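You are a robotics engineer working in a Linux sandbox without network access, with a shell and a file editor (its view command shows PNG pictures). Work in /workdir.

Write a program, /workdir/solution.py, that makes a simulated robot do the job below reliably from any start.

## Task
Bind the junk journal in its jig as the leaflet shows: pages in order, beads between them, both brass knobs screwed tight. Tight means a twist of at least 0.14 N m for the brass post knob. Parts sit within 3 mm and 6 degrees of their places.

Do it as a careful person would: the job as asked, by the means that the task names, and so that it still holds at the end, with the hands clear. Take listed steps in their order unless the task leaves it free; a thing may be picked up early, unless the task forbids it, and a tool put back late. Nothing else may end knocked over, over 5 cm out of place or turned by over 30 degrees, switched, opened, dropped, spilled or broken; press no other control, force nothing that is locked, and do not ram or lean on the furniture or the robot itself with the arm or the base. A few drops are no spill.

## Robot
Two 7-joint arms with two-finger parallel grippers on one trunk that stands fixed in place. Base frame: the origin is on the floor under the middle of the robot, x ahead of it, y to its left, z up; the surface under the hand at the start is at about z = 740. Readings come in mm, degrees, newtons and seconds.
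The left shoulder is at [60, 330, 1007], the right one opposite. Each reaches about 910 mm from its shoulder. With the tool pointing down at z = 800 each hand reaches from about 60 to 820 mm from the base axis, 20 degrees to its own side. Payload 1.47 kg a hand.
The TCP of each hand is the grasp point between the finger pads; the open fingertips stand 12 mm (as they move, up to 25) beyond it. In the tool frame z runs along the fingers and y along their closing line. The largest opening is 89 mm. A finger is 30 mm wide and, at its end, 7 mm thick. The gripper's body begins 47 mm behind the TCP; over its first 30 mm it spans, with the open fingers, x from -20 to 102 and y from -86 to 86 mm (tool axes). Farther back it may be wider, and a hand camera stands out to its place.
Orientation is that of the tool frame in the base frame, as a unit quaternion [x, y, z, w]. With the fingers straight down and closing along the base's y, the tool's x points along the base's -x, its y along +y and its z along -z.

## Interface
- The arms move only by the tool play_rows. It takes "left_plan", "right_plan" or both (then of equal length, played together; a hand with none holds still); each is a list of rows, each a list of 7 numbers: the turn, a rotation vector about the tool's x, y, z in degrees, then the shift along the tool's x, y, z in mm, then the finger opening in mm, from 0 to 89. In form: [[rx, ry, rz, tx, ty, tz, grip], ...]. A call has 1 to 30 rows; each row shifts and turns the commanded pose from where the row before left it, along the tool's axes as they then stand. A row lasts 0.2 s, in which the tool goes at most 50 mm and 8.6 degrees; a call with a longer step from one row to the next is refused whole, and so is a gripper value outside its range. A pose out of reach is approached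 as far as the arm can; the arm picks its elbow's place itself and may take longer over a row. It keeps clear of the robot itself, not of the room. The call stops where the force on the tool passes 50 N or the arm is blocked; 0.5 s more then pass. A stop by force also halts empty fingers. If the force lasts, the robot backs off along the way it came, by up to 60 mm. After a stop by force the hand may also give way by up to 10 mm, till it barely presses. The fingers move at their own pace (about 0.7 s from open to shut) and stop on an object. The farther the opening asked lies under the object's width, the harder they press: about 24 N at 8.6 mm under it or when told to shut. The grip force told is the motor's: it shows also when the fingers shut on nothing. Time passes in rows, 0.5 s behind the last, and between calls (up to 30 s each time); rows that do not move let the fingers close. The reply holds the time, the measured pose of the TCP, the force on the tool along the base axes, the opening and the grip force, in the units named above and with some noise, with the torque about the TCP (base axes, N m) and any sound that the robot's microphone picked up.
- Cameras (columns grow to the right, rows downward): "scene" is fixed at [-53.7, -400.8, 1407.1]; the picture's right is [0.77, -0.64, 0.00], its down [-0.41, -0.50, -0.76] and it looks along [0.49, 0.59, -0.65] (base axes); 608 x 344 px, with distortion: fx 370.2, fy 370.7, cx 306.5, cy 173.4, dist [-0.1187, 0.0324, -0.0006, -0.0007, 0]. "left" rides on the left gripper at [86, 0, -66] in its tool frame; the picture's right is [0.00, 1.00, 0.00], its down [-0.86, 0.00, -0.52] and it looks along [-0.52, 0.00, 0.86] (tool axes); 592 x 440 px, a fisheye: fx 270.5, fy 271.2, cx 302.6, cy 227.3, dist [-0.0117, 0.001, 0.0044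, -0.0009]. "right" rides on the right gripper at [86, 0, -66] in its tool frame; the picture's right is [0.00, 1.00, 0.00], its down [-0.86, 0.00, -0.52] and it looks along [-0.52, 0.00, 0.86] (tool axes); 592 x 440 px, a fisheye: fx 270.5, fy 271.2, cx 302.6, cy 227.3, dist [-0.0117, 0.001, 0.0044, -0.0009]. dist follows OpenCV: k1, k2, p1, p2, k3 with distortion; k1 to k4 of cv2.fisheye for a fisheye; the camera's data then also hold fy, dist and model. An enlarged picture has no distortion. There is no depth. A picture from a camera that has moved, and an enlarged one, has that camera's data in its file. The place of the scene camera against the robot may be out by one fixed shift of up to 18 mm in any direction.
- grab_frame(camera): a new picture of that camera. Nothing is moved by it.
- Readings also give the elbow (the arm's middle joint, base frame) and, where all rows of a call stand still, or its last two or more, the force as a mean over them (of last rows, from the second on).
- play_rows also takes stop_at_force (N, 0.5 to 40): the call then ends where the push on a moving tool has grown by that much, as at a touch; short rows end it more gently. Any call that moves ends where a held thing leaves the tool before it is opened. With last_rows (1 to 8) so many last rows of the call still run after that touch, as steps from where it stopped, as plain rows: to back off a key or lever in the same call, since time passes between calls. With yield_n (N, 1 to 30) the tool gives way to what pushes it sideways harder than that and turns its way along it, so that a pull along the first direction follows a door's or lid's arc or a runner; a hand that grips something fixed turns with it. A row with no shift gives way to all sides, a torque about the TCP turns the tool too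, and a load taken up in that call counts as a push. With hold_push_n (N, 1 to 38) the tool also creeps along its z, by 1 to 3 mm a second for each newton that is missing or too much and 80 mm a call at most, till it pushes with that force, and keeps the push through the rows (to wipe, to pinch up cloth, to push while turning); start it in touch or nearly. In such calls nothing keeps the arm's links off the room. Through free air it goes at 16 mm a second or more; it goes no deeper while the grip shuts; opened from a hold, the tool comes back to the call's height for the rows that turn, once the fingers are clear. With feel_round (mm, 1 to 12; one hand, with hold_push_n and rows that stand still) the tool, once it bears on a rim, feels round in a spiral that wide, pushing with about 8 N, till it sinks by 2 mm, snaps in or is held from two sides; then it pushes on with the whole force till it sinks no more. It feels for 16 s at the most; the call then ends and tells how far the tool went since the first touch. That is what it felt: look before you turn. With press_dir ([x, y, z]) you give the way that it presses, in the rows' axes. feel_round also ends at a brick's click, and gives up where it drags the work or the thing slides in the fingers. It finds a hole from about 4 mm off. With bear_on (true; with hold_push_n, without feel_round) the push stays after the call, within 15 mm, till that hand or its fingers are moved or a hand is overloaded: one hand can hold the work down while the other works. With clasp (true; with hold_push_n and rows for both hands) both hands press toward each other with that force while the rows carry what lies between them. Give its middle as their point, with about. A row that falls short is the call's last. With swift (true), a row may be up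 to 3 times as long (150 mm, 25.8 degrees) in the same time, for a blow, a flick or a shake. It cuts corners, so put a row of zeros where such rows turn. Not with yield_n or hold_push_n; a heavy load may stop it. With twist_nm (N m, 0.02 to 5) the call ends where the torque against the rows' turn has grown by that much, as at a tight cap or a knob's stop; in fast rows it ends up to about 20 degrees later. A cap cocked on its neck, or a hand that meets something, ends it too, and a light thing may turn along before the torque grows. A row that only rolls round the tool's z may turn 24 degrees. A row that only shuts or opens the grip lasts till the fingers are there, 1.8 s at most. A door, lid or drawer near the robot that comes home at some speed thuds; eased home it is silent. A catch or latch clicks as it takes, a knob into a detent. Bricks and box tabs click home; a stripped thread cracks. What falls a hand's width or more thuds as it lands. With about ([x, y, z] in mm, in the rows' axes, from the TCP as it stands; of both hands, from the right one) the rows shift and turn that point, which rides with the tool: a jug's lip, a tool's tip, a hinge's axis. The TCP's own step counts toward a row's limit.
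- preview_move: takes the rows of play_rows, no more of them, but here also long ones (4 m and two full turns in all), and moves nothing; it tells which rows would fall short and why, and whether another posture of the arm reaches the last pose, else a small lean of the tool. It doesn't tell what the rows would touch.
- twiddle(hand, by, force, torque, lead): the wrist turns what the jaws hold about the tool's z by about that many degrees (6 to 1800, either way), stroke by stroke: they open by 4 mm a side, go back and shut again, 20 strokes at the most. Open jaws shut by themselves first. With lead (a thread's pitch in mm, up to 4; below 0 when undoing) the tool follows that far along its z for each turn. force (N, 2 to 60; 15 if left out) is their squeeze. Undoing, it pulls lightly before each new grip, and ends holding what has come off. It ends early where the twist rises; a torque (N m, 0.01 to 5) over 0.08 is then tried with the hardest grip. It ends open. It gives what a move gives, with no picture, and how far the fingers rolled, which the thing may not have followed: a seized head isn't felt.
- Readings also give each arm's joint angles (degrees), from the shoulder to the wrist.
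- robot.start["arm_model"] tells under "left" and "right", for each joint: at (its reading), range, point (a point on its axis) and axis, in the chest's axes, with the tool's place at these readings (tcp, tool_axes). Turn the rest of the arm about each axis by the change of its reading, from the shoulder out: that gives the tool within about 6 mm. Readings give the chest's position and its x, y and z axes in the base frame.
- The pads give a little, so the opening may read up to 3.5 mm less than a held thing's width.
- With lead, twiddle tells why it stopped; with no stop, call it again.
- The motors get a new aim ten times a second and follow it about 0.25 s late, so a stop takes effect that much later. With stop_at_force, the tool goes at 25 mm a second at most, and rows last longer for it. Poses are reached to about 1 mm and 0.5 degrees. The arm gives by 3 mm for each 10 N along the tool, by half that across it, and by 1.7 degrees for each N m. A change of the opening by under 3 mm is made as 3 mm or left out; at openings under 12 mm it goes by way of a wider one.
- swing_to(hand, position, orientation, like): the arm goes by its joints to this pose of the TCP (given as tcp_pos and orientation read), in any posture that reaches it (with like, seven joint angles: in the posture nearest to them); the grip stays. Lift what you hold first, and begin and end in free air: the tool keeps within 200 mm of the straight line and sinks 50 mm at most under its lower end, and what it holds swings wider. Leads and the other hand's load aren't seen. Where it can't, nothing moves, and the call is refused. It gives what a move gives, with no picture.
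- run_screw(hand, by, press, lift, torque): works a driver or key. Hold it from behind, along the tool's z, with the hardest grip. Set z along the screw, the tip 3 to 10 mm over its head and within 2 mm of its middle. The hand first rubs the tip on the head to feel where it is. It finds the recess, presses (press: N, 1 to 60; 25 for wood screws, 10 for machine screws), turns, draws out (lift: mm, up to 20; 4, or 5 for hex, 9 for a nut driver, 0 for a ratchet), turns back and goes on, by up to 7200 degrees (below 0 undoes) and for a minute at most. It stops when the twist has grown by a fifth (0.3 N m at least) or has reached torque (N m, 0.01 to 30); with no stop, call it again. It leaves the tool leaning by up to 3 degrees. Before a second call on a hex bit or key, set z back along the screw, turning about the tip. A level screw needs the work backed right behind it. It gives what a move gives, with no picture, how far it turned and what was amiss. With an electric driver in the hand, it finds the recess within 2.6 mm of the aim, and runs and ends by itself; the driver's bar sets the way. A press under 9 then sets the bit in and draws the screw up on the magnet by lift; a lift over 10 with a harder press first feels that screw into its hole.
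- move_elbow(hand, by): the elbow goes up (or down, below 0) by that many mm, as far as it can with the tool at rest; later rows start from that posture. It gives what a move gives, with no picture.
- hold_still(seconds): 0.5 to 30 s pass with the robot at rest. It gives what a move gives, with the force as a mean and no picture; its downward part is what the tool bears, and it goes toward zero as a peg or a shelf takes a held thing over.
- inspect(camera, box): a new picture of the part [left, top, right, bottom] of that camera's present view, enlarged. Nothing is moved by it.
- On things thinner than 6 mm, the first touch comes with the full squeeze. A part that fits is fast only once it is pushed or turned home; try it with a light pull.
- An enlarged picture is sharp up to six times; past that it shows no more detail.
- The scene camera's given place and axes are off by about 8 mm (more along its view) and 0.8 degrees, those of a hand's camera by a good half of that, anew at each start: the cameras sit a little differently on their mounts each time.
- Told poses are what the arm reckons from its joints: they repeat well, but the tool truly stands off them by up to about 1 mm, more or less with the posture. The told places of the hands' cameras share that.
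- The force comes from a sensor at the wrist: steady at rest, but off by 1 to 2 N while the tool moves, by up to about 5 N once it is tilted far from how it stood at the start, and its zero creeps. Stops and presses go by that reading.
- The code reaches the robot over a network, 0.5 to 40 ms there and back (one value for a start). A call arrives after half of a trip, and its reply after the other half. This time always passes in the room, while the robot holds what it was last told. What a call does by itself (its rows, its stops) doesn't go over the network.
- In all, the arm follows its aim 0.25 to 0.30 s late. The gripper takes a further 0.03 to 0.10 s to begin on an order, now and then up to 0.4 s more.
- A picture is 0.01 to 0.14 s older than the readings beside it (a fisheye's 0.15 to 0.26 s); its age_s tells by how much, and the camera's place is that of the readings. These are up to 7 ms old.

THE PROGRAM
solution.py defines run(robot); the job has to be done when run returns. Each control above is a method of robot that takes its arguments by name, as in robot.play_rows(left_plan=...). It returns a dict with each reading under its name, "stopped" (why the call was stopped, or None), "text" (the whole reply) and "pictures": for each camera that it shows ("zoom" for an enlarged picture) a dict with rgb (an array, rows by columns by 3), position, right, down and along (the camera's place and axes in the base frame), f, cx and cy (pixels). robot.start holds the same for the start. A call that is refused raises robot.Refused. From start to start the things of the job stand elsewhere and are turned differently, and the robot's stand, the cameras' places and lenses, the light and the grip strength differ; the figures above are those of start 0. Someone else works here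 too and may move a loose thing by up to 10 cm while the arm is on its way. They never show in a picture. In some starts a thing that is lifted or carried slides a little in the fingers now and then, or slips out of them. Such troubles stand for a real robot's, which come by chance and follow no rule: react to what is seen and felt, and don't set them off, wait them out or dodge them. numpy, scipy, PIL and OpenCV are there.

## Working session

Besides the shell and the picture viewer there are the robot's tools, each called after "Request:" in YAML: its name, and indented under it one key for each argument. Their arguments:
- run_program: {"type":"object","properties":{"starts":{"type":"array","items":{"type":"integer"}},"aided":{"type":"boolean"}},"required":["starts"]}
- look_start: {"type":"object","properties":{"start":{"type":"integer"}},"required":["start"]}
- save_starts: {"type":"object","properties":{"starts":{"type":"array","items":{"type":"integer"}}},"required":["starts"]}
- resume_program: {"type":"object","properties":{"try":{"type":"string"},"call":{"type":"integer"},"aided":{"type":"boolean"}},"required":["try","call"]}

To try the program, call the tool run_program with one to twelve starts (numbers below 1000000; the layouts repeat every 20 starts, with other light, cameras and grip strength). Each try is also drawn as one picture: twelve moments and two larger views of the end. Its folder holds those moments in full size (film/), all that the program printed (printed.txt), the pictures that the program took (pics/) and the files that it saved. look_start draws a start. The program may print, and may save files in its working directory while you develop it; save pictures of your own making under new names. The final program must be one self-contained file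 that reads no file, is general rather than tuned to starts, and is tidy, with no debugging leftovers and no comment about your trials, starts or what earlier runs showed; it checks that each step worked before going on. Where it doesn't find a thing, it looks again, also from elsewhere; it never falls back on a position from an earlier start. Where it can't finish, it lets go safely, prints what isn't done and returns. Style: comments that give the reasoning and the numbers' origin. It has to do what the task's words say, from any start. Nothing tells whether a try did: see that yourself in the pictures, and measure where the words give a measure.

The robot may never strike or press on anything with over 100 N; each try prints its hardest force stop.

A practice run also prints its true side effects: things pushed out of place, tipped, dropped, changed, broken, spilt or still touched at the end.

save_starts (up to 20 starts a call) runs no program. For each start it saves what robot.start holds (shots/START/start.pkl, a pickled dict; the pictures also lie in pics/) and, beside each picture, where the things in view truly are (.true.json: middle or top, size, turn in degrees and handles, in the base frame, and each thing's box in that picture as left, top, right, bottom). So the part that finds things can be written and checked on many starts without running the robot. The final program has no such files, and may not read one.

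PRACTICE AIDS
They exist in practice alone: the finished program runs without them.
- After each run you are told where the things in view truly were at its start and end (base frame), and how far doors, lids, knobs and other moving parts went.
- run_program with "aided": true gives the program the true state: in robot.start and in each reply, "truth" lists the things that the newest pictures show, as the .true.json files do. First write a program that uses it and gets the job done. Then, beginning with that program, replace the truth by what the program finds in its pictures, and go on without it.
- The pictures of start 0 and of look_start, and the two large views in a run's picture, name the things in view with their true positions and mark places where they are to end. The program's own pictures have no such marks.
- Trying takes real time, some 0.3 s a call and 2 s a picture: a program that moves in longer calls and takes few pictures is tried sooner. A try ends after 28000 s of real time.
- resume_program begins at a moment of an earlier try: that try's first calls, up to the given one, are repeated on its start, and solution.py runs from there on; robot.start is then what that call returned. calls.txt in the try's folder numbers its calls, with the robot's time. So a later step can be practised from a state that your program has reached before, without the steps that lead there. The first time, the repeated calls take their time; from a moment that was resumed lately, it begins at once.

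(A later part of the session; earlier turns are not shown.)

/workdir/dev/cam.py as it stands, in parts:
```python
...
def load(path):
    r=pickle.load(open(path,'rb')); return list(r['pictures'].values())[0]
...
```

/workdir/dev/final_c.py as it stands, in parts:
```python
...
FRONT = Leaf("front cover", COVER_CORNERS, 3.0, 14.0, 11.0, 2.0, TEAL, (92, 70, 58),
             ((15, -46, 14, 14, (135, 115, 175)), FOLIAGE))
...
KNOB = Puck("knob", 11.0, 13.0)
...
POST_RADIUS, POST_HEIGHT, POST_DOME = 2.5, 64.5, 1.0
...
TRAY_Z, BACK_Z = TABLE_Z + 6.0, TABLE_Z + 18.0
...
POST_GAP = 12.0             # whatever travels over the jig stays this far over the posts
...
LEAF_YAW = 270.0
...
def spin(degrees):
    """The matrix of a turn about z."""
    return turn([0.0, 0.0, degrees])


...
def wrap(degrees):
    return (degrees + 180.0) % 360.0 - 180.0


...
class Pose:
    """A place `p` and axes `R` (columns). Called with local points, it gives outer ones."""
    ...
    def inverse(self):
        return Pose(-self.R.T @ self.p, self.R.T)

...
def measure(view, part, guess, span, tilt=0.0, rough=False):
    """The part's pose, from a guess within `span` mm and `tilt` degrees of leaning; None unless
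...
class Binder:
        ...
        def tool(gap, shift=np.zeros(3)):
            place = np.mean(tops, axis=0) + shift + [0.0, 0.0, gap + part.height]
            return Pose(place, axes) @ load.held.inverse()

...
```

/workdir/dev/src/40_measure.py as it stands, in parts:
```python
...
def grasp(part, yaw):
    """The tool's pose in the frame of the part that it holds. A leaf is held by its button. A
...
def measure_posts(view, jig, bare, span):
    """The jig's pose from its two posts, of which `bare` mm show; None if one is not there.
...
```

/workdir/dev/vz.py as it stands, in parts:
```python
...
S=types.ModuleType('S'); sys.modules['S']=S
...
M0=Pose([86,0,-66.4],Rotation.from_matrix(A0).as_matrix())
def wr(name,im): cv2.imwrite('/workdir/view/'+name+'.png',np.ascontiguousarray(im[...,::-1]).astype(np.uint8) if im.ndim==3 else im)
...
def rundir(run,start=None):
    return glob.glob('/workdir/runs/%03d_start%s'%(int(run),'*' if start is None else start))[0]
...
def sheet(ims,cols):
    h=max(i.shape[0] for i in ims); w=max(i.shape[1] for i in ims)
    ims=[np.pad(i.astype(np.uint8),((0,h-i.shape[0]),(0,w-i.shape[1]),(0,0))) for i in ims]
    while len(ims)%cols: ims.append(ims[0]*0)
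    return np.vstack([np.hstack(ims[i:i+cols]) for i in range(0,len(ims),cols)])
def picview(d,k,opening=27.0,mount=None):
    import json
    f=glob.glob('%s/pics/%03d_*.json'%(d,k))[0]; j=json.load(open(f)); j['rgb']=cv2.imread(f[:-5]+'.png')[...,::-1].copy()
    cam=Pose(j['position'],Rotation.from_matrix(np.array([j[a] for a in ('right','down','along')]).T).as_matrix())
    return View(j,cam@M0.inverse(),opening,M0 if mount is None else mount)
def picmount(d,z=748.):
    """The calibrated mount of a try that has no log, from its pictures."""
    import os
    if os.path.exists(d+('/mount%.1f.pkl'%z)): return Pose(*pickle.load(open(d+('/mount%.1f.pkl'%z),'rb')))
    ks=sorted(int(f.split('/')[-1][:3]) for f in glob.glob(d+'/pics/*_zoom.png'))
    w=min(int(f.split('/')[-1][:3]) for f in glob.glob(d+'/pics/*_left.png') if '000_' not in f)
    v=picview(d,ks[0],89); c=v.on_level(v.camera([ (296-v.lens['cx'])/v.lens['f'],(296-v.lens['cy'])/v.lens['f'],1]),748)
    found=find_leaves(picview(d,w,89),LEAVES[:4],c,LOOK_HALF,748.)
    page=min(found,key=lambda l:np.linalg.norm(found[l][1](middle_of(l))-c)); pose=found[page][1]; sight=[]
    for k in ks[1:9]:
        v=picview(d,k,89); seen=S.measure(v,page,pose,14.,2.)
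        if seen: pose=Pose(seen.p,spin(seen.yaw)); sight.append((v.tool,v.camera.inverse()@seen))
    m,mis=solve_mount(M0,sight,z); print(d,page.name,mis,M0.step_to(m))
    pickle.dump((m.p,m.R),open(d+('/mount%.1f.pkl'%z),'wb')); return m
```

Request:
run_program:
  starts: [300,302,304,306,308,309,310,311,312,315,317,319]

```text
start 300: the program ran to its end; ended at 1263 s after 682 calls; force stops 0; side effects: none; picture: runs/067_start300/film.png
truly, at the start (base frame, mm): spacer bead middle [272.0, 62.0, 750.0], turned -90.0 degrees; spacer bead middle [275.0, 23.0, 750.0], turned 11.0 degrees; cream journal page middle [428.0, 418.0, 751.0], turned -90.0 degrees; spacer bead middle [271.0, -42.0, 750.0], turned -90.0 degrees; spacer bead middle [271.0, -94.0, 750.0], turned -90.0 degrees; pink journal page middle [301.0, 568.0, 751.0], turned -90.0 degrees; spacer bead middle [284.0, -161.0, 750.0], turned 76.0 degrees; spacer bead middle [324.0, 61.0, 750.0], turned -90.0 degrees; blue journal page middle [429.0, 568.0, 751.0], turned -90.0 degrees; spacer bead middle [340.0, 3.0, 750.0], turned 151.0 degrees; spacer bead middle [323.0, -43.0, 750.0], turned -90.0 degrees; brown journal page middle [300.0, 418.0, 751.0], turned -90.0 degrees; spacer bead middle [323.0, -95.0, 750.0], turned -90.0 degrees; spacer bead middle [322.0, -147.0, 750.0], turned -90.0 degrees; front cover middle [436.0, 6.0, 753.0], turned -90.0 degrees; brass post knob middle [406.0, -119.0, 752.0], turned 90.0 degrees
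truly, at the end (base frame, mm): cream journal page middle [426.0, 221.0, 772.0], turned -91.0 degrees; pink journal page middle [425.0, 221.0, 784.0], turned -91.0 degrees; blue journal page middle [425.0, 221.0, 795.0], turned -92.0 degrees; brown journal page middle [425.0, 221.0, 806.0], turned -92.0 degrees; front cover middle [424.0, 221.0, 818.0], turned -92.0 degrees; brass post knob middle [396.0, 274.0, 821.0], turned -1.0 degrees; brass post knob middle [456.0, 272.0, 821.0], turned -11.0 degrees; back cover middle [425.0, 221.0, 788.0], turned -91.0 degrees; binding jig middle [425.0, 221.0, 749.0], turned -91.0 degrees; journal page board middle [368.0, 493.0, 744.0], turned -90.0 degrees; green t-shirt middle [576.0, -362.0, 772.0], its own corners (two of the hem, then the upper outer ends) [[581.0, -441.0, 741.0], [572.0, -369.0, 741.0], [674.0, -312.0, 741.0], [499.0, -417.0, 741.0]], the middle of its top edge [598.0, -278.0, 745.0], 20% lying open
The journal is bound and both knobs are tight.

start 302: the program ran to its end; ended at 1398 s after 753 calls; force stops 0; side effects: none; picture: runs/067_start302/film.png
truly, at the start (base frame, mm): spacer bead middle [270.0, 60.0, 750.0], turned -90.0 degrees; spacer bead middle [270.0, 8.0, 750.0], turned -90.0 degrees; cream journal page middle [418.0, 418.0, 751.0], turned -100.0 degrees; spacer bead middle [270.0, -44.0, 750.0], turned -90.0 degrees; spacer bead middle [253.0, -94.0, 750.0], turned 123.0 degrees; pink journal page middle [317.0, 587.0, 751.0], turned -100.0 degrees; spacer bead middle [270.0, -148.0, 750.0], turned -90.0 degrees; spacer bead middle [322.0, 60.0, 750.0], turned -90.0 degrees; blue journal page middle [443.0, 566.0, 751.0], turned -100.0 degrees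; spacer bead middle [322.0, 8.0, 750.0], turned -90.0 degrees; spacer bead middle [322.0, -44.0, 750.0], turned -90.0 degrees; brown journal page middle [292.0, 440.0, 751.0], turned -100.0 degrees; spacer bead middle [322.0, -96.0, 750.0], turned -90.0 degrees; spacer bead middle [322.0, -148.0, 750.0], turned -90.0 degrees; front cover middle [435.0, 5.0, 753.0], turned -90.0 degrees; brass post knob middle [405.0, -120.0, 752.0], turned 90.0 degrees
truly, at the end (base frame, mm): cream journal page middle [426.0, 221.0, 772.0], turned -92.0 degrees; pink journal page middle [426.0, 220.0, 784.0], turned -92.0 degrees; blue journal page middle [426.0, 221.0, 795.0], turned -92.0 degrees; brown journal page middle [425.0, 221.0, 806.0], turned -93.0 degrees; front cover middle [425.0, 221.0, 818.0], turned -93.0 degrees; brass post knob middle [458.0, 271.0, 821.0], turned -53.0 degrees; brass post knob middle [398.0, 274.0, 821.0], turned -68.0 degrees; back cover middle [426.0, 221.0, 788.0], turned -93.0 degrees; binding jig middle [426.0, 221.0, 749.0], turned -92.0 degrees; journal page board middle [371.0, 502.0, 744.0], turned -100.0 degrees; green t-shirt middle [576.0, -362.0, 772.0], its own corners (two of the hem, then the upper outer ends) [[581.0, -441.0, 741.0], [572.0, -369.0, 741.0], [674.0, -312.0, 741.0], [499.0, -417.0, 741.0]], the middle of its top edge [598.0, -278.0, 745.0], 20% lying open
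bead 1 under the cream page: the bead is no longer where it was
The journal is bound and both knobs are tight.

start 304: the program ran to its end; ended at 1551 s after 820 calls; force stops 0; side effects: none; picture: runs/067_start304/film.png
truly, at the start (base frame, mm): spacer bead middle [370.0, -90.0, 750.0], turned -90.0 degrees; spacer bead middle [370.0, -142.0, 750.0], turned -90.0 degrees; cream journal page middle [532.0, 304.0, 751.0], turned -88.0 degrees; spacer bead middle [370.0, -194.0, 750.0], turned -90.0 degrees; spacer bead middle [388.0, -238.0, 750.0], turned -65.0 degrees; pink journal page middle [400.0, 450.0, 751.0], turned -88.0 degrees; spacer bead middle [370.0, -298.0, 750.0], turned -90.0 degrees; spacer bead middle [422.0, -90.0, 750.0], turned -90.0 degrees; blue journal page middle [528.0, 454.0, 751.0], turned -88.0 degrees; spacer bead middle [422.0, -142.0, 750.0], turned -90.0 degrees; spacer bead middle [422.0, -194.0, 750.0], turned -90.0 degrees; brown journal page middle [404.0, 300.0, 751.0], turned -88.0 degrees; spacer bead middle [422.0, -246.0, 750.0], turned -90.0 degrees; spacer bead middle [422.0, -298.0, 750.0], turned -90.0 degrees; front cover middle [535.0, -145.0, 753.0], turned -90.0 degrees; brass post knob middle [505.0, -270.0, 752.0], turned 90.0 degrees
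truly, at the end (base frame, mm): cream journal page middle [527.0, 70.0, 772.0], turned -92.0 degrees; pink journal page middle [528.0, 69.0, 784.0], turned -92.0 degrees; blue journal page middle [527.0, 70.0, 795.0], turned -92.0 degrees; brown journal page middle [527.0, 69.0, 806.0], turned -91.0 degrees; front cover middle [527.0, 70.0, 818.0], turned -93.0 degrees; brass post knob middle [559.0, 121.0, 821.0], turned 0.0 degrees; brass post knob middle [499.0, 123.0, 821.0], turned -13.0 degrees; journal page board middle [470.0, 377.0, 744.0], turned -88.0 degrees
bead 1 under the cream page: the bead is no longer where it was
The journal is bound and both knobs are tight.

start 306: the program ran to its end; ended at 1353 s after 737 calls; force stops 0; side effects: none; picture: runs/067_start306/film.png
truly, at the start (base frame, mm): spacer bead middle [322.0, -38.0, 750.0], turned -90.0 degrees; spacer bead middle [322.0, -90.0, 750.0], turned -90.0 degrees; cream journal page middle [494.0, 368.0, 751.0], turned -80.0 degrees; spacer bead middle [321.0, -142.0, 750.0], turned -90.0 degrees; spacer bead middle [321.0, -194.0, 750.0], turned -90.0 degrees; pink journal page middle [342.0, 495.0, 751.0], turned -80.0 degrees; spacer bead middle [321.0, -246.0, 750.0], turned -90.0 degrees; spacer bead middle [362.0, -22.0, 750.0], turned -6.0 degrees; blue journal page middle [468.0, 516.0, 751.0], turned -80.0 degrees; spacer bead middle [362.0, -102.0, 750.0], turned 167.0 degrees; spacer bead middle [373.0, -142.0, 750.0], turned -90.0 degrees; brown journal page middle [367.0, 347.0, 751.0], turned -80.0 degrees; spacer bead middle [373.0, -194.0, 750.0], turned -90.0 degrees; spacer bead middle [373.0, -246.0, 750.0], turned -90.0 degrees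; front cover middle [487.0, -94.0, 753.0], turned -90.0 degrees; brass post knob middle [456.0, -218.0, 752.0], turned 90.0 degrees
truly, at the end (base frame, mm): cream journal page middle [476.0, 122.0, 772.0], turned -91.0 degrees; pink journal page middle [476.0, 122.0, 784.0], turned -91.0 degrees; blue journal page middle [475.0, 122.0, 795.0], turned -91.0 degrees; brown journal page middle [476.0, 122.0, 806.0], turned -91.0 degrees; front cover middle [475.0, 121.0, 818.0], turned -92.0 degrees; brass post knob middle [447.0, 174.0, 821.0], turned -12.0 degrees; brass post knob middle [507.0, 173.0, 821.0], turned -6.0 degrees; journal page board middle [422.0, 432.0, 744.0], turned -80.0 degrees; back cover middle [476.0, 122.0, 788.0], turned -91.0 degrees; binding jig middle [476.0, 122.0, 749.0], turned -91.0 degrees
The journal is bound and both knobs are tight.

start 308: the program ran to its end; ended at 1338 s after 723 calls; force stops 0; side effects: none; picture: runs/067_start308/film.png
truly, at the start (base frame, mm): spacer bead middle [320.0, -40.0, 750.0], turned -90.0 degrees; spacer bead middle [320.0, -92.0, 750.0], turned -90.0 degrees; cream journal page middle [493.0, 321.0, 751.0], turned -91.0 degrees; spacer bead middle [320.0, -144.0, 750.0], turned -90.0 degrees; spacer bead middle [320.0, -196.0, 750.0], turned -90.0 degrees; pink journal page middle [368.0, 474.0, 751.0], turned -91.0 degrees; spacer bead middle [320.0, -248.0, 750.0], turned -90.0 degrees; spacer bead middle [371.0, -25.0, 750.0], turned -45.0 degrees; blue journal page middle [496.0, 471.0, 751.0], turned -91.0 degrees; spacer bead middle [372.0, -92.0, 750.0], turned -90.0 degrees; spacer bead middle [372.0, -144.0, 750.0], turned -90.0 degrees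; brown journal page middle [365.0, 324.0, 751.0], turned -91.0 degrees; spacer bead middle [368.0, -182.0, 750.0], turned -156.0 degrees; spacer bead middle [372.0, -248.0, 750.0], turned -90.0 degrees; front cover middle [485.0, -95.0, 753.0], turned -90.0 degrees; brass post knob middle [455.0, -220.0, 752.0], turned 90.0 degrees
truly, at the end (base frame, mm): cream journal page middle [477.0, 120.0, 772.0], turned -91.0 degrees; pink journal page middle [477.0, 120.0, 784.0], turned -92.0 degrees; blue journal page middle [477.0, 120.0, 795.0], turned -92.0 degrees; brown journal page middle [477.0, 120.0, 806.0], turned -92.0 degrees; front cover middle [476.0, 120.0, 818.0], turned -92.0 degrees; brass post knob middle [448.0, 173.0, 821.0], turned -82.0 degrees; brass post knob middle [508.0, 171.0, 821.0], turned 120.0 degrees; journal page board middle [435.0, 397.0, 744.0], turned -91.0 degrees; back cover middle [477.0, 120.0, 788.0], turned -91.0 degrees; binding jig middle [477.0, 120.0, 749.0], turned -91.0 degrees
bead 1 under the pink page: the bead is no longer where it was
The journal is bound and both knobs are tight.

start 309: the program ran to its end; ended at 1567 s after 809 calls; force stops 0; side effects: none; picture: runs/067_start309/film.png
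truly, at the start (base frame, mm): spacer bead middle [370.0, -90.0, 750.0], turned -90.0 degrees; spacer bead middle [386.0, -149.0, 750.0], turned -163.0 degrees; cream journal page middle [545.0, 262.0, 751.0], turned -87.0 degrees; spacer bead middle [370.0, -194.0, 750.0], turned -90.0 degrees; spacer bead middle [370.0, -246.0, 750.0], turned -90.0 degrees; pink journal page middle [409.0, 405.0, 751.0], turned -87.0 degrees; spacer bead middle [370.0, -298.0, 750.0], turned -90.0 degrees; spacer bead middle [422.0, -90.0, 750.0], turned -90.0 degrees; blue journal page middle [537.0, 412.0, 751.0], turned -87.0 degrees; spacer bead middle [422.0, -142.0, 750.0], turned -90.0 degrees; spacer bead middle [422.0, -194.0, 750.0], turned -90.0 degrees; brown journal page middle [417.0, 255.0, 751.0], turned -87.0 degrees; spacer bead middle [422.0, -246.0, 750.0], turned -90.0 degrees; spacer bead middle [422.0, -298.0, 750.0], turned -90.0 degrees; front cover middle [535.0, -145.0, 753.0], turned -90.0 degrees; brass post knob middle [505.0, -270.0, 752.0], turned 90.0 degrees
truly, at the end (base frame, mm): cream journal page middle [525.0, 70.0, 772.0], turned -91.0 degrees; pink journal page middle [525.0, 69.0, 784.0], turned -91.0 degrees; blue journal page middle [525.0, 69.0, 795.0], turned -91.0 degrees; brown journal page middle [525.0, 69.0, 806.0], turned -91.0 degrees; front cover middle [524.0, 69.0, 818.0], turned -92.0 degrees; brass post knob middle [496.0, 122.0, 821.0], turned -108.0 degrees; brass post knob middle [556.0, 121.0, 821.0], turned 116.0 degrees; journal page board middle [481.0, 333.0, 744.0], turned -87.0 degrees
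bead 2 under the brown page: the bead slipped out of the fingers
the front cover: the front cover slipped out of the fingers
The journal is bound and both knobs are tight.

start 310: the program ran to its end; ended at 1258 s after 681 calls; force stops 0; side effects: none; picture: runs/067_start310/film.png
truly, at the start (base frame, mm): spacer bead middle [320.0, 10.0, 750.0], turned -90.0 degrees; spacer bead middle [320.0, -42.0, 750.0], turned -90.0 degrees; cream journal page middle [487.0, 358.0, 751.0], turned -91.0 degrees; spacer bead middle [320.0, -94.0, 750.0], turned -90.0 degrees; spacer bead middle [320.0, -146.0, 750.0], turned -90.0 degrees; pink journal page middle [363.0, 511.0, 751.0], turned -91.0 degrees; spacer bead middle [320.0, -198.0, 750.0], turned -90.0 degrees; spacer bead middle [372.0, 10.0, 750.0], turned -90.0 degrees; blue journal page middle [491.0, 508.0, 751.0], turned -91.0 degrees; spacer bead middle [372.0, -42.0, 750.0], turned -90.0 degrees; spacer bead middle [372.0, -94.0, 750.0], turned -90.0 degrees; brown journal page middle [359.0, 361.0, 751.0], turned -91.0 degrees; spacer bead middle [372.0, -146.0, 750.0], turned -90.0 degrees; spacer bead middle [372.0, -198.0, 750.0], turned -90.0 degrees; front cover middle [485.0, -65.0, 753.0], turned -73.0 degrees; brass post knob middle [455.0, -170.0, 752.0], turned 90.0 degrees
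truly, at the end (base frame, mm): cream journal page middle [478.0, 170.0, 772.0], turned -92.0 degrees; pink journal page middle [478.0, 170.0, 784.0], turned -92.0 degrees; blue journal page middle [478.0, 170.0, 795.0], turned -92.0 degrees; brown journal page middle [477.0, 170.0, 806.0], turned -93.0 degrees; front cover middle [477.0, 170.0, 818.0], turned -93.0 degrees; brass post knob middle [449.0, 223.0, 821.0], turned -64.0 degrees; brass post knob middle [509.0, 221.0, 821.0], turned 8.0 degrees; journal page board middle [429.0, 435.0, 744.0], turned -91.0 degrees; back cover middle [478.0, 170.0, 788.0], turned -92.0 degrees; binding jig middle [478.0, 170.0, 749.0], turned -91.0 degrees
The journal is bound and both knobs are tight.

start 311: the program ran to its end; ended at 1313 s after 709 calls; force stops 0; side effects: none; picture: runs/067_start311/film.png
truly, at the start (base frame, mm): spacer bead middle [320.0, -40.0, 750.0], turned -90.0 degrees; spacer bead middle [335.0, -77.0, 750.0], turned -34.0 degrees; cream journal page middle [487.0, 348.0, 751.0], turned -85.0 degrees; spacer bead middle [320.0, -144.0, 750.0], turned -90.0 degrees; spacer bead middle [320.0, -196.0, 750.0], turned -90.0 degrees; pink journal page middle [347.0, 487.0, 751.0], turned -85.0 degrees; spacer bead middle [320.0, -248.0, 750.0], turned -90.0 degrees; spacer bead middle [372.0, -40.0, 750.0], turned -90.0 degrees; blue journal page middle [474.0, 498.0, 751.0], turned -85.0 degrees; spacer bead middle [372.0, -92.0, 750.0], turned -90.0 degrees; spacer bead middle [372.0, -144.0, 750.0], turned -90.0 degrees; brown journal page middle [360.0, 337.0, 751.0], turned -85.0 degrees; spacer bead middle [372.0, -196.0, 750.0], turned -90.0 degrees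; spacer bead middle [392.0, -246.0, 750.0], turned 173.0 degrees; front cover middle [485.0, -95.0, 753.0], turned -90.0 degrees; brass post knob middle [455.0, -220.0, 752.0], turned 90.0 degrees
truly, at the end (base frame, mm): cream journal page middle [477.0, 120.0, 772.0], turned -91.0 degrees; pink journal page middle [477.0, 120.0, 784.0], turned -91.0 degrees; blue journal page middle [476.0, 120.0, 795.0], turned -91.0 degrees; brown journal page middle [476.0, 120.0, 806.0], turned -92.0 degrees; front cover middle [475.0, 120.0, 818.0], turned -92.0 degrees; brass post knob middle [447.0, 173.0, 821.0], turned -50.0 degrees; brass post knob middle [507.0, 172.0, 821.0], turned 2.0 degrees; journal page board middle [421.0, 418.0, 744.0], turned -85.0 degrees; back cover middle [476.0, 120.0, 788.0], turned -91.0 degrees; binding jig middle [476.0, 120.0, 749.0], turned -90.0 degrees
The journal is bound and both knobs are tight.

start 312: the program ran to its end; ended at 1560 s after 911 calls; force stops 0; side effects: none; picture: runs/067_start312/film.png
truly, at the start (base frame, mm): spacer bead middle [254.0, 57.0, 750.0], turned -88.0 degrees; spacer bead middle [240.0, -1.0, 750.0], turned 28.0 degrees; cream journal page middle [435.0, 433.0, 751.0], turned -92.0 degrees; spacer bead middle [258.0, -47.0, 750.0], turned -88.0 degrees; spacer bead middle [260.0, -99.0, 750.0], turned -88.0 degrees; pink journal page middle [311.0, 586.0, 751.0], turned -92.0 degrees; spacer bead middle [262.0, -136.0, 750.0], turned 110.0 degrees; spacer bead middle [306.0, 59.0, 750.0], turned -88.0 degrees; blue journal page middle [439.0, 583.0, 751.0], turned -92.0 degrees; spacer bead middle [308.0, 7.0, 750.0], turned -88.0 degrees; spacer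 bead middle [310.0, -45.0, 750.0], turned -88.0 degrees; brown journal page middle [307.0, 436.0, 751.0], turned -92.0 degrees; spacer bead middle [312.0, -97.0, 750.0], turned -88.0 degrees; spacer bead middle [314.0, -149.0, 750.0], turned -88.0 degrees; front cover middle [421.0, 9.0, 753.0], turned -88.0 degrees; brass post knob middle [396.0, -117.0, 752.0], turned 92.0 degrees
truly, at the end (base frame, mm): cream journal page middle [432.0, 220.0, 772.0], turned -92.0 degrees; pink journal page middle [432.0, 219.0, 784.0], turned -92.0 degrees; blue journal page middle [431.0, 220.0, 795.0], turned -93.0 degrees; brown journal page middle [431.0, 220.0, 806.0], turned -93.0 degrees; front cover middle [431.0, 220.0, 818.0], turned -93.0 degrees; brass post knob middle [463.0, 270.0, 821.0], turned -57.0 degrees; brass post knob middle [404.0, 273.0, 821.0], turned 87.0 degrees; back cover middle [431.0, 220.0, 788.0], turned -93.0 degrees; binding jig middle [431.0, 220.0, 749.0], turned -92.0 degrees; journal page board middle [377.0, 509.0, 744.0], turned -92.0 degrees; green t-shirt middle [576.0, -362.0, 772.0], its own corners (two of the hem, then the upper outer ends) [[581.0, -441.0, 741.0], [572.0, -369.0, 741.0], [674.0, -312.0, 741.0], [499.0, -417.0, 741.0]], the middle of its top edge [598.0, -278.0, 745.0], 20% lying open
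the cream page: the cream page slipped out of the fingers
knob 1: the knob does not run down its thread
The journal is bound and both knobs are tight.

start 315: the program ran to its end; ended at 1277 s after 681 calls; force stops 0; side effects: none; picture: runs/067_start315/film.png
truly, at the start (base frame, mm): spacer bead middle [316.0, 54.0, 750.0], turned -89.0 degrees; spacer bead middle [317.0, 2.0, 750.0], turned -89.0 degrees; cream journal page middle [500.0, 442.0, 751.0], turned -84.0 degrees; spacer bead middle [318.0, -50.0, 750.0], turned -89.0 degrees; spacer bead middle [319.0, -102.0, 750.0], turned -89.0 degrees; pink journal page middle [358.0, 578.0, 751.0], turned -84.0 degrees; spacer bead middle [320.0, -154.0, 750.0], turned -89.0 degrees; spacer bead middle [351.0, 69.0, 750.0], turned -28.0 degrees; blue journal page middle [485.0, 591.0, 751.0], turned -84.0 degrees; spacer bead middle [369.0, 3.0, 750.0], turned -89.0 degrees; spacer bead middle [370.0, -49.0, 750.0], turned -89.0 degrees; brown journal page middle [373.0, 429.0, 751.0], turned -84.0 degrees; spacer bead middle [360.0, -110.0, 750.0], turned -86.0 degrees; spacer bead middle [372.0, -153.0, 750.0], turned -89.0 degrees; front cover middle [482.0, 2.0, 753.0], turned -89.0 degrees; brass post knob middle [439.0, -118.0, 752.0], turned -116.0 degrees
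truly, at the end (base frame, mm): cream journal page middle [476.0, 223.0, 772.0], turned -91.0 degrees; pink journal page middle [476.0, 222.0, 784.0], turned -91.0 degrees; blue journal page middle [476.0, 222.0, 795.0], turned -91.0 degrees; brown journal page middle [476.0, 222.0, 806.0], turned -91.0 degrees; front cover middle [475.0, 222.0, 818.0], turned -92.0 degrees; brass post knob middle [507.0, 274.0, 821.0], turned 72.0 degrees; brass post knob middle [447.0, 275.0, 821.0], turned -50.0 degrees; back cover middle [476.0, 222.0, 788.0], turned -91.0 degrees; binding jig middle [476.0, 223.0, 749.0], turned -91.0 degrees; journal page board middle [433.0, 510.0, 744.0], turned -84.0 degrees
The journal is bound and both knobs are tight.

start 317: the program ran to its end; ended at 1379 s after 722 calls; force stops 0; side effects: none; picture: runs/067_start317/film.png
truly, at the start (base frame, mm): spacer bead middle [270.0, 110.0, 750.0], turned -90.0 degrees; spacer bead middle [270.0, 58.0, 750.0], turned -90.0 degrees; cream journal page middle [415.0, 494.0, 751.0], turned -97.0 degrees; spacer bead middle [270.0, 6.0, 750.0], turned -90.0 degrees; spacer bead middle [285.0, -41.0, 750.0], turned 49.0 degrees; pink journal page middle [305.0, 658.0, 751.0], turned -97.0 degrees; spacer bead middle [270.0, -98.0, 750.0], turned -90.0 degrees; spacer bead middle [322.0, 110.0, 750.0], turned -90.0 degrees; blue journal page middle [432.0, 643.0, 751.0], turned -97.0 degrees; spacer bead middle [317.0, 47.0, 750.0], turned 96.0 degrees; spacer bead middle [322.0, 6.0, 750.0], turned -90.0 degrees; brown journal page middle [288.0, 509.0, 751.0], turned -97.0 degrees; spacer bead middle [322.0, -46.0, 750.0], turned -90.0 degrees; spacer bead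 middle [333.0, -84.0, 750.0], turned 87.0 degrees; front cover middle [435.0, 55.0, 753.0], turned -90.0 degrees; brass post knob middle [405.0, -70.0, 752.0], turned 90.0 degrees
truly, at the end (base frame, mm): cream journal page middle [426.0, 271.0, 772.0], turned -92.0 degrees; pink journal page middle [425.0, 271.0, 784.0], turned -92.0 degrees; blue journal page middle [426.0, 271.0, 795.0], turned -92.0 degrees; brown journal page middle [425.0, 271.0, 806.0], turned -92.0 degrees; front cover middle [424.0, 271.0, 818.0], turned -93.0 degrees; brass post knob middle [457.0, 322.0, 821.0], turned -38.0 degrees; brass post knob middle [397.0, 324.0, 821.0], turned -6.0 degrees; back cover middle [425.0, 271.0, 788.0], turned -92.0 degrees; binding jig middle [425.0, 271.0, 749.0], turned -92.0 degrees; green t-shirt middle [576.0, -312.0, 772.0], its own corners (two of the hem, then the upper outer ends) [[581.0, -391.0, 741.0], [572.0, -319.0, 741.0], [674.0, -262.0, 741.0], [499.0, -367.0, 741.0]], the middle of its top edge [598.0, -228.0, 745.0], 20% lying open; journal page board middle [364.0, 576.0, 744.0], turned -97.0 degrees
knob 2: the knob is no longer where it was
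The journal is bound and both knobs are tight.

start 319: the program ran to its end; ended at 1277 s after 680 calls; force stops 0; side effects: none; picture: runs/067_start319/film.png
truly, at the start (base frame, mm): spacer bead middle [252.0, 64.0, 750.0], turned -144.0 degrees; spacer bead middle [270.0, 8.0, 750.0], turned -90.0 degrees; cream journal page middle [418.0, 444.0, 751.0], turned -89.0 degrees; spacer bead middle [270.0, -44.0, 750.0], turned -90.0 degrees; spacer bead middle [270.0, -96.0, 750.0], turned -90.0 degrees; pink journal page middle [288.0, 592.0, 751.0], turned -89.0 degrees; spacer bead middle [261.0, -157.0, 750.0], turned -53.0 degrees; spacer bead middle [322.0, 60.0, 750.0], turned -90.0 degrees; blue journal page middle [416.0, 594.0, 751.0], turned -89.0 degrees; spacer bead middle [322.0, 8.0, 750.0], turned -90.0 degrees; spacer bead middle [322.0, -44.0, 750.0], turned -90.0 degrees; brown journal page middle [290.0, 442.0, 751.0], turned -89.0 degrees; spacer bead middle [306.0, -102.0, 750.0], turned 33.0 degrees; spacer bead middle [322.0, -148.0, 750.0], turned -90.0 degrees; front cover middle [435.0, 5.0, 753.0], turned -90.0 degrees; brass post knob middle [405.0, -120.0, 752.0], turned 90.0 degrees
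truly, at the end (base frame, mm): cream journal page middle [425.0, 221.0, 772.0], turned -91.0 degrees; pink journal page middle [425.0, 222.0, 784.0], turned -91.0 degrees; blue journal page middle [426.0, 221.0, 795.0], turned -91.0 degrees; brown journal page middle [425.0, 221.0, 806.0], turned -91.0 degrees; front cover middle [425.0, 221.0, 818.0], turned -92.0 degrees; brass post knob middle [456.0, 273.0, 821.0], turned -59.0 degrees; brass post knob middle [396.0, 274.0, 821.0], turned -60.0 degrees; back cover middle [425.0, 222.0, 788.0], turned -91.0 degrees; binding jig middle [425.0, 222.0, 749.0], turned -90.0 degrees; journal page board middle [357.0, 518.0, 744.0], turned -89.0 degrees; green t-shirt middle [576.0, -362.0, 772.0], its own corners (two of the hem, then the upper outer ends) [[581.0, -441.0, 741.0], [572.0, -369.0, 741.0], [674.0, -312.0, 741.0], [499.0, -417.0, 741.0]], the middle of its top edge [598.0, -278.0, 745.0], 20% lying open
The journal is bound and both knobs are tight.
```

```bash
cd /workdir/dev; cmp final_c.py ../solution.py && echo same; cat > t_312.py <<'E'
from vz import *
d=rundir(67,312); m=picmount(d,748.)
ks=sorted(int(f.split('/')[-1].split('_')[0]) for f in glob.glob(d+'/pics/*_zoom.png'))
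ims=[]; t0=None
for k in ks:
    v=picview(d,k,30,m)
    if k>560 and 840<v.tool.p[2]<850:
        g=Pose([*v.tool.p[:2],BACK_Z+56+13+2.5]); p=S.measure(v,KNOB,g,5.)
        print(k,v.tool.p,round(v.tool.yaw),None if p is None else p.p-[0,0,BACK_Z+56+13])
        ims.append(cv2.putText(cv2.resize(v.rgb,(180,180),interpolation=cv2.INTER_AREA).clip(0,255).astype(np.uint8),str(k),(3,15),0,.5,(255,255,0)))
wr('a',sheet(ims,7))
E
python3 t_312.py
```

```text
same
/workdir/runs/067_start312 blue page [0.23 0.18 0.23 0.08 0.12 0.28 0.38 0.22] [-3.37  3.48  3.56  0.1   0.19  0.44]
660 [400.29 272.73 842.58] -61 [400.22 272.32   4.77]
668 [400.23 273.25 842.27] -62 [400.58 272.45   3.86]
677 [400.03 272.26 842.39] -62 [400.64 272.92   3.38]
685 [400.03 273.29 842.69] -61 [400.56 273.01   2.78]
693 [400.28 273.94 842.55] -62 [400.32 272.88   2.31]
702 [400.06 273.6  841.98] -61 [400.74 273.33   1.36]
710 [400.99 273.8  842.71] -62 [400.2  273.02   1.09]
717 [399.7  273.4  842.48] -61 [400.36 272.53   0.48]
724 [400.31 272.69 842.53] -62 [400.4  272.55   0.56]
731 [400.24 272.61 842.64] -61 [400.35 272.47   0.58]
739 [400.27 272.69 842.56] -62 [400.34 272.65   0.63]
746 [400.96 273.34 842.45] -62 [400.3  272.66   0.53]
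753 [400.51 273.17 842.25] -61 [400.71 273.16   0.51]
760 [401.31 273.82 842.16] -61 [401.49 273.6    0.52]
776 [401.68 273.77 842.41] -61 [401.43 273.26   0.69]
783 [401.37 273.54 842.43] -61 [401.49 273.44   0.67]
790 [401.78 274.09 842.46] -61 [402.02 273.76   0.72]
833 [461.7 271.  842.8] -61 [461.98 270.3    4.71]
842 [462.17 270.78 843.01] -61 [462.56 271.19   3.97]
850 [462.04 271.49 843.01] -60 [462.16 270.66   3.13]
858 [461.94 271.42 842.57] -61 [462.06 271.03   2.94]
867 [462.22 271.41 842.71] -61 [462.37 271.01   2.19]
875 [462.06 271.56 842.82] -61 [462.27 271.09   1.41]
883 [461.82 271.66 842.24] -61 [462.25 271.23   0.77]
890 [461.88 271.7  842.17] -60 [462.16 271.04   0.39]
897 [461.71 271.63 842.15] -60 [462.13 271.01   0.37]
904 [461.78 271.83 842.11] -60 [462.23 271.17   0.32]
912 [461.71 271.94 842.11] -60 [462.21 271.18   0.27]
919 [462.1  271.18 842.28] -60 [461.91 271.04   0.46]
930 [402.59 272.26 842.78] -112 [402.5  272.45   0.53]
942 [463.12 271.07 842.13] -110 [462.91 270.41   0.48]
954 [403.64 272.72 842.72] -111 [403.03 272.91   0.65]
966 [463.52 270.37 842.69] -110 [463.69 270.23   0.61]
```

View /workdir/view/a.png

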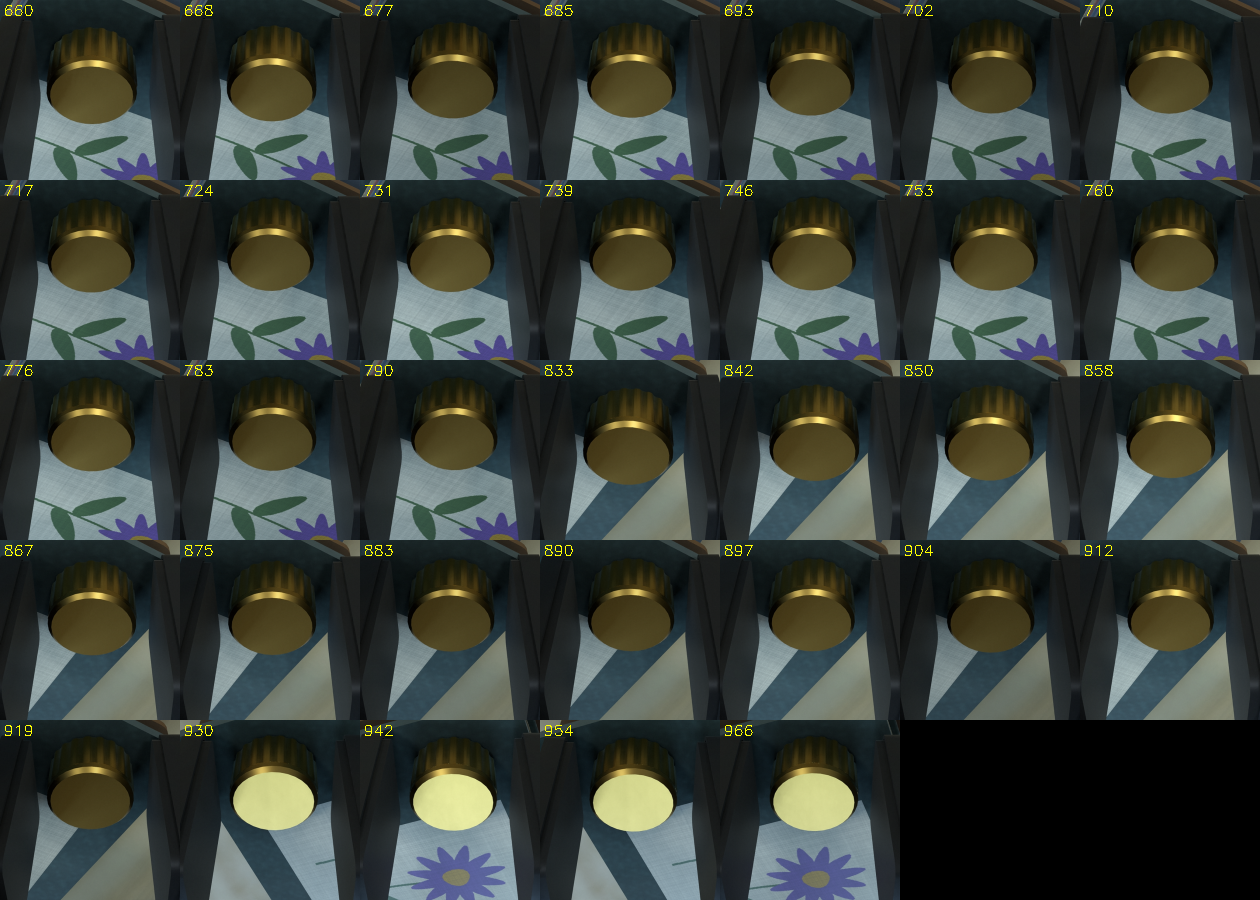

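View /workdir/runs/067_start312/film.png

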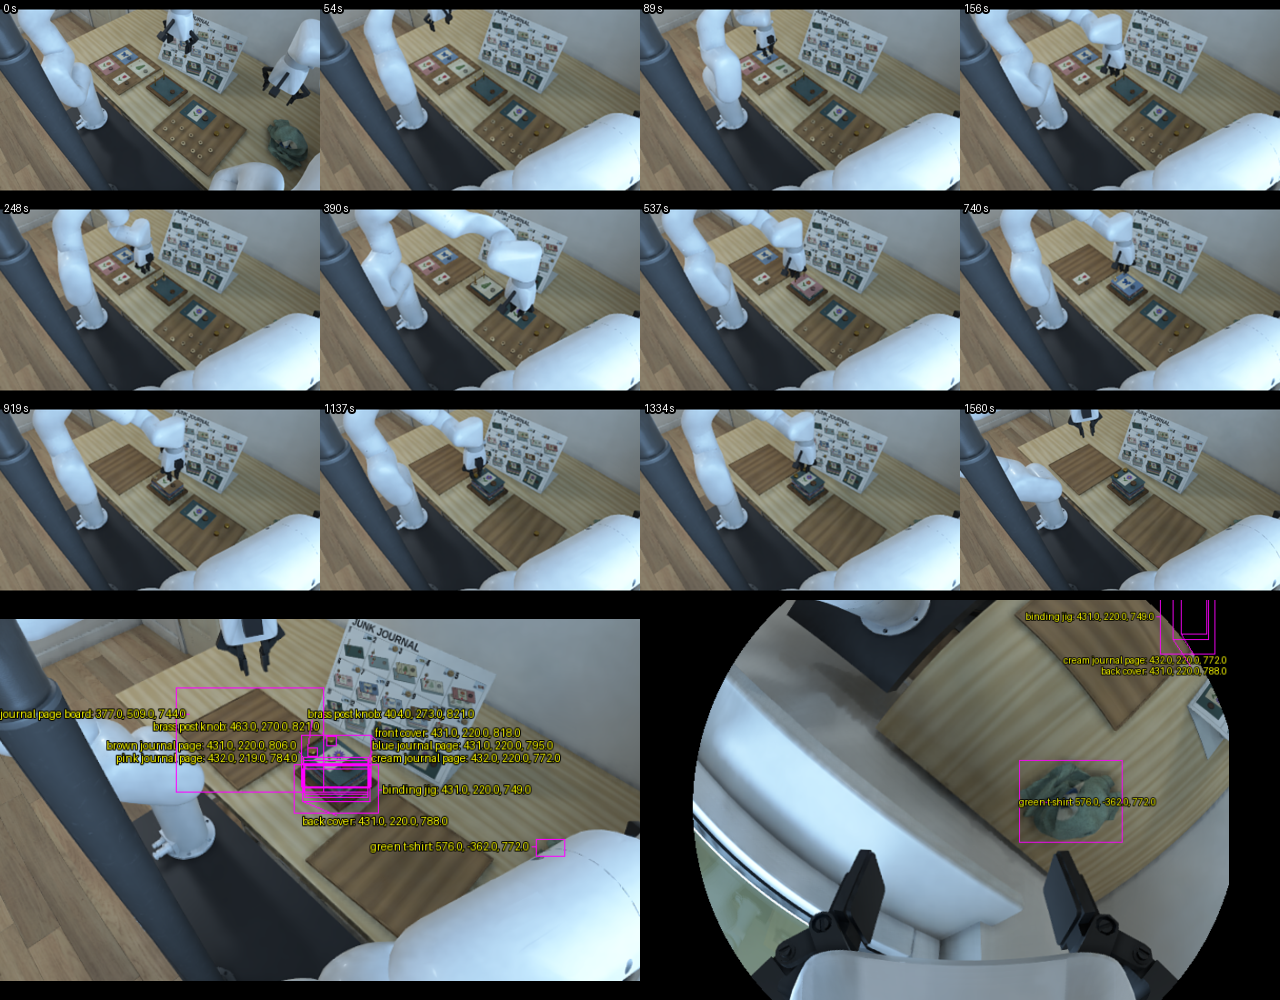

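```bash
cd /workdir/dev; cat > t_312b.py <<'E'
from vz import *
import json
last=[]
S.trace_log=lambda *a: last.append(a)
def tools(d):
    for f in sorted(glob.glob(d+'/pics/*_zoom.json'),key=lambda f:int(f.split('/')[-1].split('_')[0])):
        j=json.load(open(f)); cam=Pose(j['position'],Rotation.from_matrix(np.array([j[a] for a in ('right','down','along')]).T).as_matrix())
        yield int(f.split('/')[-1].split('_')[0]),cam@M0.inverse()
d=rundir(67,312); m=picmount(d,748.)
for k,t in tools(d):
    if k<260 and abs(t.p[2]-863.5)<3 and abs(wrap(t.yaw+90))<6:
        v=picview(d,k,27,m); jig=t@(Pose([0,0,POST_HEIGHT+POST_GAP+FRONT.height])@grasp(FRONT,LEAF_YAW)).inverse()
        jig=Pose([*jig.p[:2],BACK_Z],spin(jig.yaw)); p=S.measure_posts(v,jig,25.,4.)
        print(k,t.p,last[-1][1],last[-1][2])
for d in sorted(glob.glob('/workdir/runs/06[057]_*')):
    T=[(k,t) for k,t in tools(d) if k>450 and 840<t.p[2]<846]
    print(d[-12:],len(T),end=' | ')
E
python3 t_312b.py
```

```text
59 [338.43 554.89 864.77] [ 0.31 -1.21  0.15  0.    0.   -0.11] [0.   0.   0.28 0.71]
65 [534.78 553.91 864.38] [-1.7  -0.33  1.22  0.    0.   -3.09] [0.38 0.33 0.   0.  ]
93 [424.89 180.47 864.27] [ 0.65 -0.53  0.38  0.    0.   -0.03] [0.97 0.75 0.78 1.  ]
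164 [425.05 180.41 864.61] [ 0.14 -0.1   0.3   0.    0.    0.11] [0.97 0.79 0.91 1.  ]
209 [425.64 180.53 863.53] [-0.59 -0.78 -0.01  0.    0.   -0.16] [0.97 0.79 0.94 1.  ]
226 [425.55 180.54 860.77] [-4.48  2.04  2.54  0.    0.    0.82] [0.09 0.67 0.   0.  ]
060_start100 18 | 060_start101 18 | 060_start103 18 | 060_start105 18 | 060_start106 18 | 060_start108 18 | 060_start110 19 | 060_start112 18 | 060_start114 18 | 060_start115 18 | 060_start117 18 | 060_start119 18 | 065_start201 18 | 065_start202 19 | 065_start203 18 | 065_start204 18 | 065_start205 18 | 065_start207 18 | 065_start209 18 | 065_start211 0 | 065_start213 21 | 065_start214 18 | 065_start216 18 | 065_start218 18 | 067_start300 18 | 067_start302 19 | 067_start304 18 | 067_start306 18 | 067_start308 18 | 067_start309 18 | 067_start310 18 | 067_start311 18 | 067_start312 33 | 067_start315 18 | 067_start317 20 | 067_start319 18 | 
```

```bash
cd /workdir/runs; for d in 067_start312 067_start317 067_start300; do echo $d; awk '{dt=$2-p; p=$2; if($1>560) printf "%s%s:%.1f ", ($4=="inspect"?"\n" $1 " ":""), substr($4,1,1), dt}' $d/calls.txt | tail -44 | cut -c1-120; echo; done | head -100
```

```text
067_start312
612 i:0.0 p:1.2 p:1.2 p:4.8 p:1.1 p:6.6 p:2.1 h:1.5 
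620 i:0.0 p:1.2 p:1.7 p:6.0 p:1.1 p:6.6 p:2.1 h:1.6 
628 i:0.0 p:1.2 p:1.7 p:5.5 p:1.2 p:6.5 p:2.2 h:1.5 
636 i:0.0 p:1.2 p:1.1 p:6.4 p:1.1 p:6.6 p:2.1 h:1.6 
644 i:0.0 p:1.2 p:1.5 p:6.0 p:1.1 p:6.6 p:2.1 h:1.6 
652 i:0.0 p:1.2 p:1.1 p:5.0 p:1.1 p:5.8 h:1.5 
659 i:0.0 p:1.2 p:1.9 p:0.9 p:1.1 p:1.2 h:1.5 
666 i:0.0 p:1.2 p:1.2 p:0.8 p:1.2 p:1.2 h:1.5 
673 i:0.0 p:1.2 p:1.7 p:0.9 p:1.1 p:1.2 h:1.5 
680 i:0.0 p:1.2 p:1.2 p:0.9 p:1.4 p:1.1 h:1.5 
687 i:0.0 p:1.3 p:2.1 p:0.8 p:1.2 p:1.1 h:1.5 
694 i:0.0 p:1.2 p:1.2 p:0.9 p:1.1 p:1.2 h:1.5 
701 i:0.0 p:1.2 p:1.1 p:0.9 p:1.2 p:1.1 p:1.6 p:1.1 h:1.5 
710 i:0.0 p:1.4 h:1.5 
713 i:0.0 p:1.3 p:2.7 h:1.5 
717 i:0.0 p:1.2 p:1.2 p:0.8 p:1.2 p:1.1 h:1.5 
724 i:0.1 p:1.2 p:1.1 p:0.9 p:1.1 p:1.2 h:1.5 
731 i:0.0 p:1.2 p:1.1 p:0.9 p:1.1 p:6.6 p:2.7 p:1.2 g:0.0 h:1.6 
741 i:0.0 h:1.6 
743 i:0.0 h:1.6 
745 i:0.0 p:1.6 g:0.0 h:1.6 
749 i:0.0 p:3.0 p:3.0 h:1.5 
753 i:0.0 p:1.2 p:2.4 p:1.5 p:1.2 p:6.5 p:2.2 h:1.5 
761 i:0.0 p:1.2 p:1.2 p:1.8 p:2.4 p:0.7 p:1.1 p:5.6 p:1.2 p:6.5 p:2.2 h:1.5 
773 i:0.0 p:1.2 p:1.1 p:6.0 p:1.1 p:6.6 p:2.2 h:1.5 
781 i:0.0 p:1.2 p:1.7 p:5.5 p:1.2 p:6.5 p:2.2 h:1.5 
789 i:0.0 p:1.2 p:1.7 p:6.0 p:1.5 p:6.6 p:2.1 h:1.5 
797 i:0.0 p:1.2 p:1.2 p:5.5 p:1.2 p:6.5 p:2.2 h:1.5 
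805 i:0.0 p:1.2 p:1.2 p:6.3 p:1.2 p:6.5 p:2.2 h:1.5 
813 i:0.0 p:1.2 p:1.2 p:5.5 p:1.1 p:6.6 p:2.2 h:1.5 
821 i:0.0 p:1.2 p:1.7 p:4.1 p:1.2 p:5.7 h:1.5 
828 i:0.0 p:1.2 p:1.8 p:0.7 p:1.2 p:1.1 h:1.5 
835 i:0.1 p:1.2 p:1.7 p:0.8 p:1.2 p:1.2 h:1.5 
842 i:0.0 p:1.2 p:1.7 p:0.9 p:1.1 p:1.2 h:1.5 
849 i:0.0 p:1.2 p:1.7 p:0.8 p:1.2 p:1.1 h:1.6 
856 i:0.0 p:1.2 p:1.7 p:0.9 p:1.1 p:2.6 h:1.5 
863 i:0.0 p:1.2 p:2.5 h:1.5 
867 i:0.0 p:1.3 p:1.7 p:0.9 p:1.0 p:1.2 p:1.5 h:1.5 
875 i:0.0 p:1.2 p:2.8 h:1.5 
879 i:0.0 p:1.2 p:1.7 p:1.3 p:1.0 p:1.1 p:1.6 h:1.5 
887 i:0.0 p:1.2 p:2.8 h:1.5 
891 i:0.0 p:1.2 p:1.7 p:1.1 p:0.9 p:1.2 p:1.5 h:1.5 
899 i:0.0 p:1.2 p:2.6 h:1.5 
903 i:0.0 p:1.2 p:1.4 p:1.5 p:1.0 p:1.1 p:1.2 p:1.5 p:2.4 

067_start317

561 i:0.0 p:5.4 h:1.5 
564 i:0.1 p:6.6 p:2.9 m:0.9 g:0.0 m:1.3 p:1.3 m:0.9 h:1.5 
573 i:0.0 m:1.4 p:2.9 g:0.1 h:1.6 
578 i:0.1 p:2.0 p:2.8 h:1.5 
582 i:0.0 p:1.2 p:2.4 p:1.8 p:1.1 p:6.6 p:3.4 m:0.8 h:1.6 
591 i:0.0 p:1.2 p:1.2 p:2.1 p:2.4 p:0.8 p:1.4 p:5.5 p:1.2 p:6.6 p:2.1 m:0.9 h:1.5 
604 i:0.1 p:1.2 p:1.7 p:6.3 p:1.2 p:6.6 p:2.1 m:0.9 h:1.5 
613 i:0.0 p:1.3 p:1.7 p:4.7 p:1.2 p:6.6 p:2.2 h:1.5 
621 i:0.0 p:1.2 p:1.2 p:6.0 p:1.1 p:6.6 p:2.2 h:1.5 
629 i:0.0 p:1.3 p:1.1 p:4.8 p:1.2 p:6.6 p:2.1 h:1.6 
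637 i:0.0 p:1.2 p:1.7 p:6.0 p:1.2 p:6.5 p:2.2 h:1.5 
645 i:0.1 p:1.2 p:1.7 p:5.9 p:1.2 p:6.6 p:2.2 h:1.5 
653 i:0.0 p:1.2 p:1.4 p:3.9 p:1.1 p:5.6 h:1.6 
660 i:0.0 p:1.2 p:2.8 h:1.5 
664 i:0.0 p:1.2 p:1.2 p:9.8 p:1.1 p:3.4 h:1.5 
671 i:0.0 p:1.2 p:1.2 p:2.2 p:2.3 p:1.2 p:4.8 h:1.5 
679 i:0.0 p:1.2 p:2.8 h:1.5 
683 i:0.1 p:1.2 p:1.7 p:5.6 p:0.9 p:1.2 p:2.8 h:1.5 
691 i:0.0 p:1.2 p:2.8 h:1.5 
695 i:0.1 p:1.2 p:1.1 p:9.4 p:1.2 p:3.3 h:1.6 
702 i:0.0 p:1.2 p:1.2 p:2.6 p:2.4 p:1.2 p:4.9 h:1.6 
710 i:0.0 p:1.2 p:2.8 h:1.5 
714 i:0.0 p:1.2 p:1.7 p:1.0 p:1.0 p:1.1 p:1.2 p:1.6 p:2.1 

067_start300
m:0.8 h:1.5 
563 i:0.0 p:1.2 p:1.6 p:6.0 p:1.1 p:6.5 p:2.2 m:0.8 h:1.5 
572 i:0.0 p:1.2 p:1.1 p:6.0 p:1.1 p:6.5 p:2.2 m:1.2 h:1.5 
581 i:0.0 p:1.2 p:1.6 p:5.2 p:1.1 p:6.5 p:2.2 m:0.8 h:1.5 
590 i:0.0 p:1.2 p:1.9 p:5.9 p:1.1 p:6.6 p:2.1 m:0.8 h:1.5 
599 i:0.0 p:1.3 p:1.1 p:6.7 p:1.2 p:6.5 p:2.1 m:0.9 h:1.5 
608 i:0.0 p:1.2 p:1.1 p:4.7 p:1.2 p:6.5 p:2.1 m:0.9 h:1.5 
617 i:0.0 p:1.2 p:1.1 p:4.1 p:1.1 m:0.9 p:5.1 m:1.2 h:1.5 
626 i:0.0 p:1.2 p:2.7 h:1.5 
630 i:0.1 p:1.1 p:1.2 p:5.8 p:0.9 p:1.1 m:1.3 p:2.3 m:0.8 h:1.5 
640 i:0.0 p:1.2 p:2.6 h:1.5 
644 i:0.0 p:1.2 p:1.6 p:3.0 p:0.9 p:1.2 m:0.8 p:1.7 m:1.0 h:1.5 
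654 i:0.0 p:1.2 p:2.5 h:1.5 
658 i:0.0 p:1.2 p:1.7 p:1.0 p:1.0 p:1.1 m:1.2 p:1.5 m:0.9 h:1.5 
668 i:0.0 p:1.2 p:2.7 h:1.5 
672 i:0.0 p:1.2 p:1.3 p:2.9 p:1.0 p:1.1 p:1.1 m:0.9 p:1.5 s:3.5 p:2.3 
```

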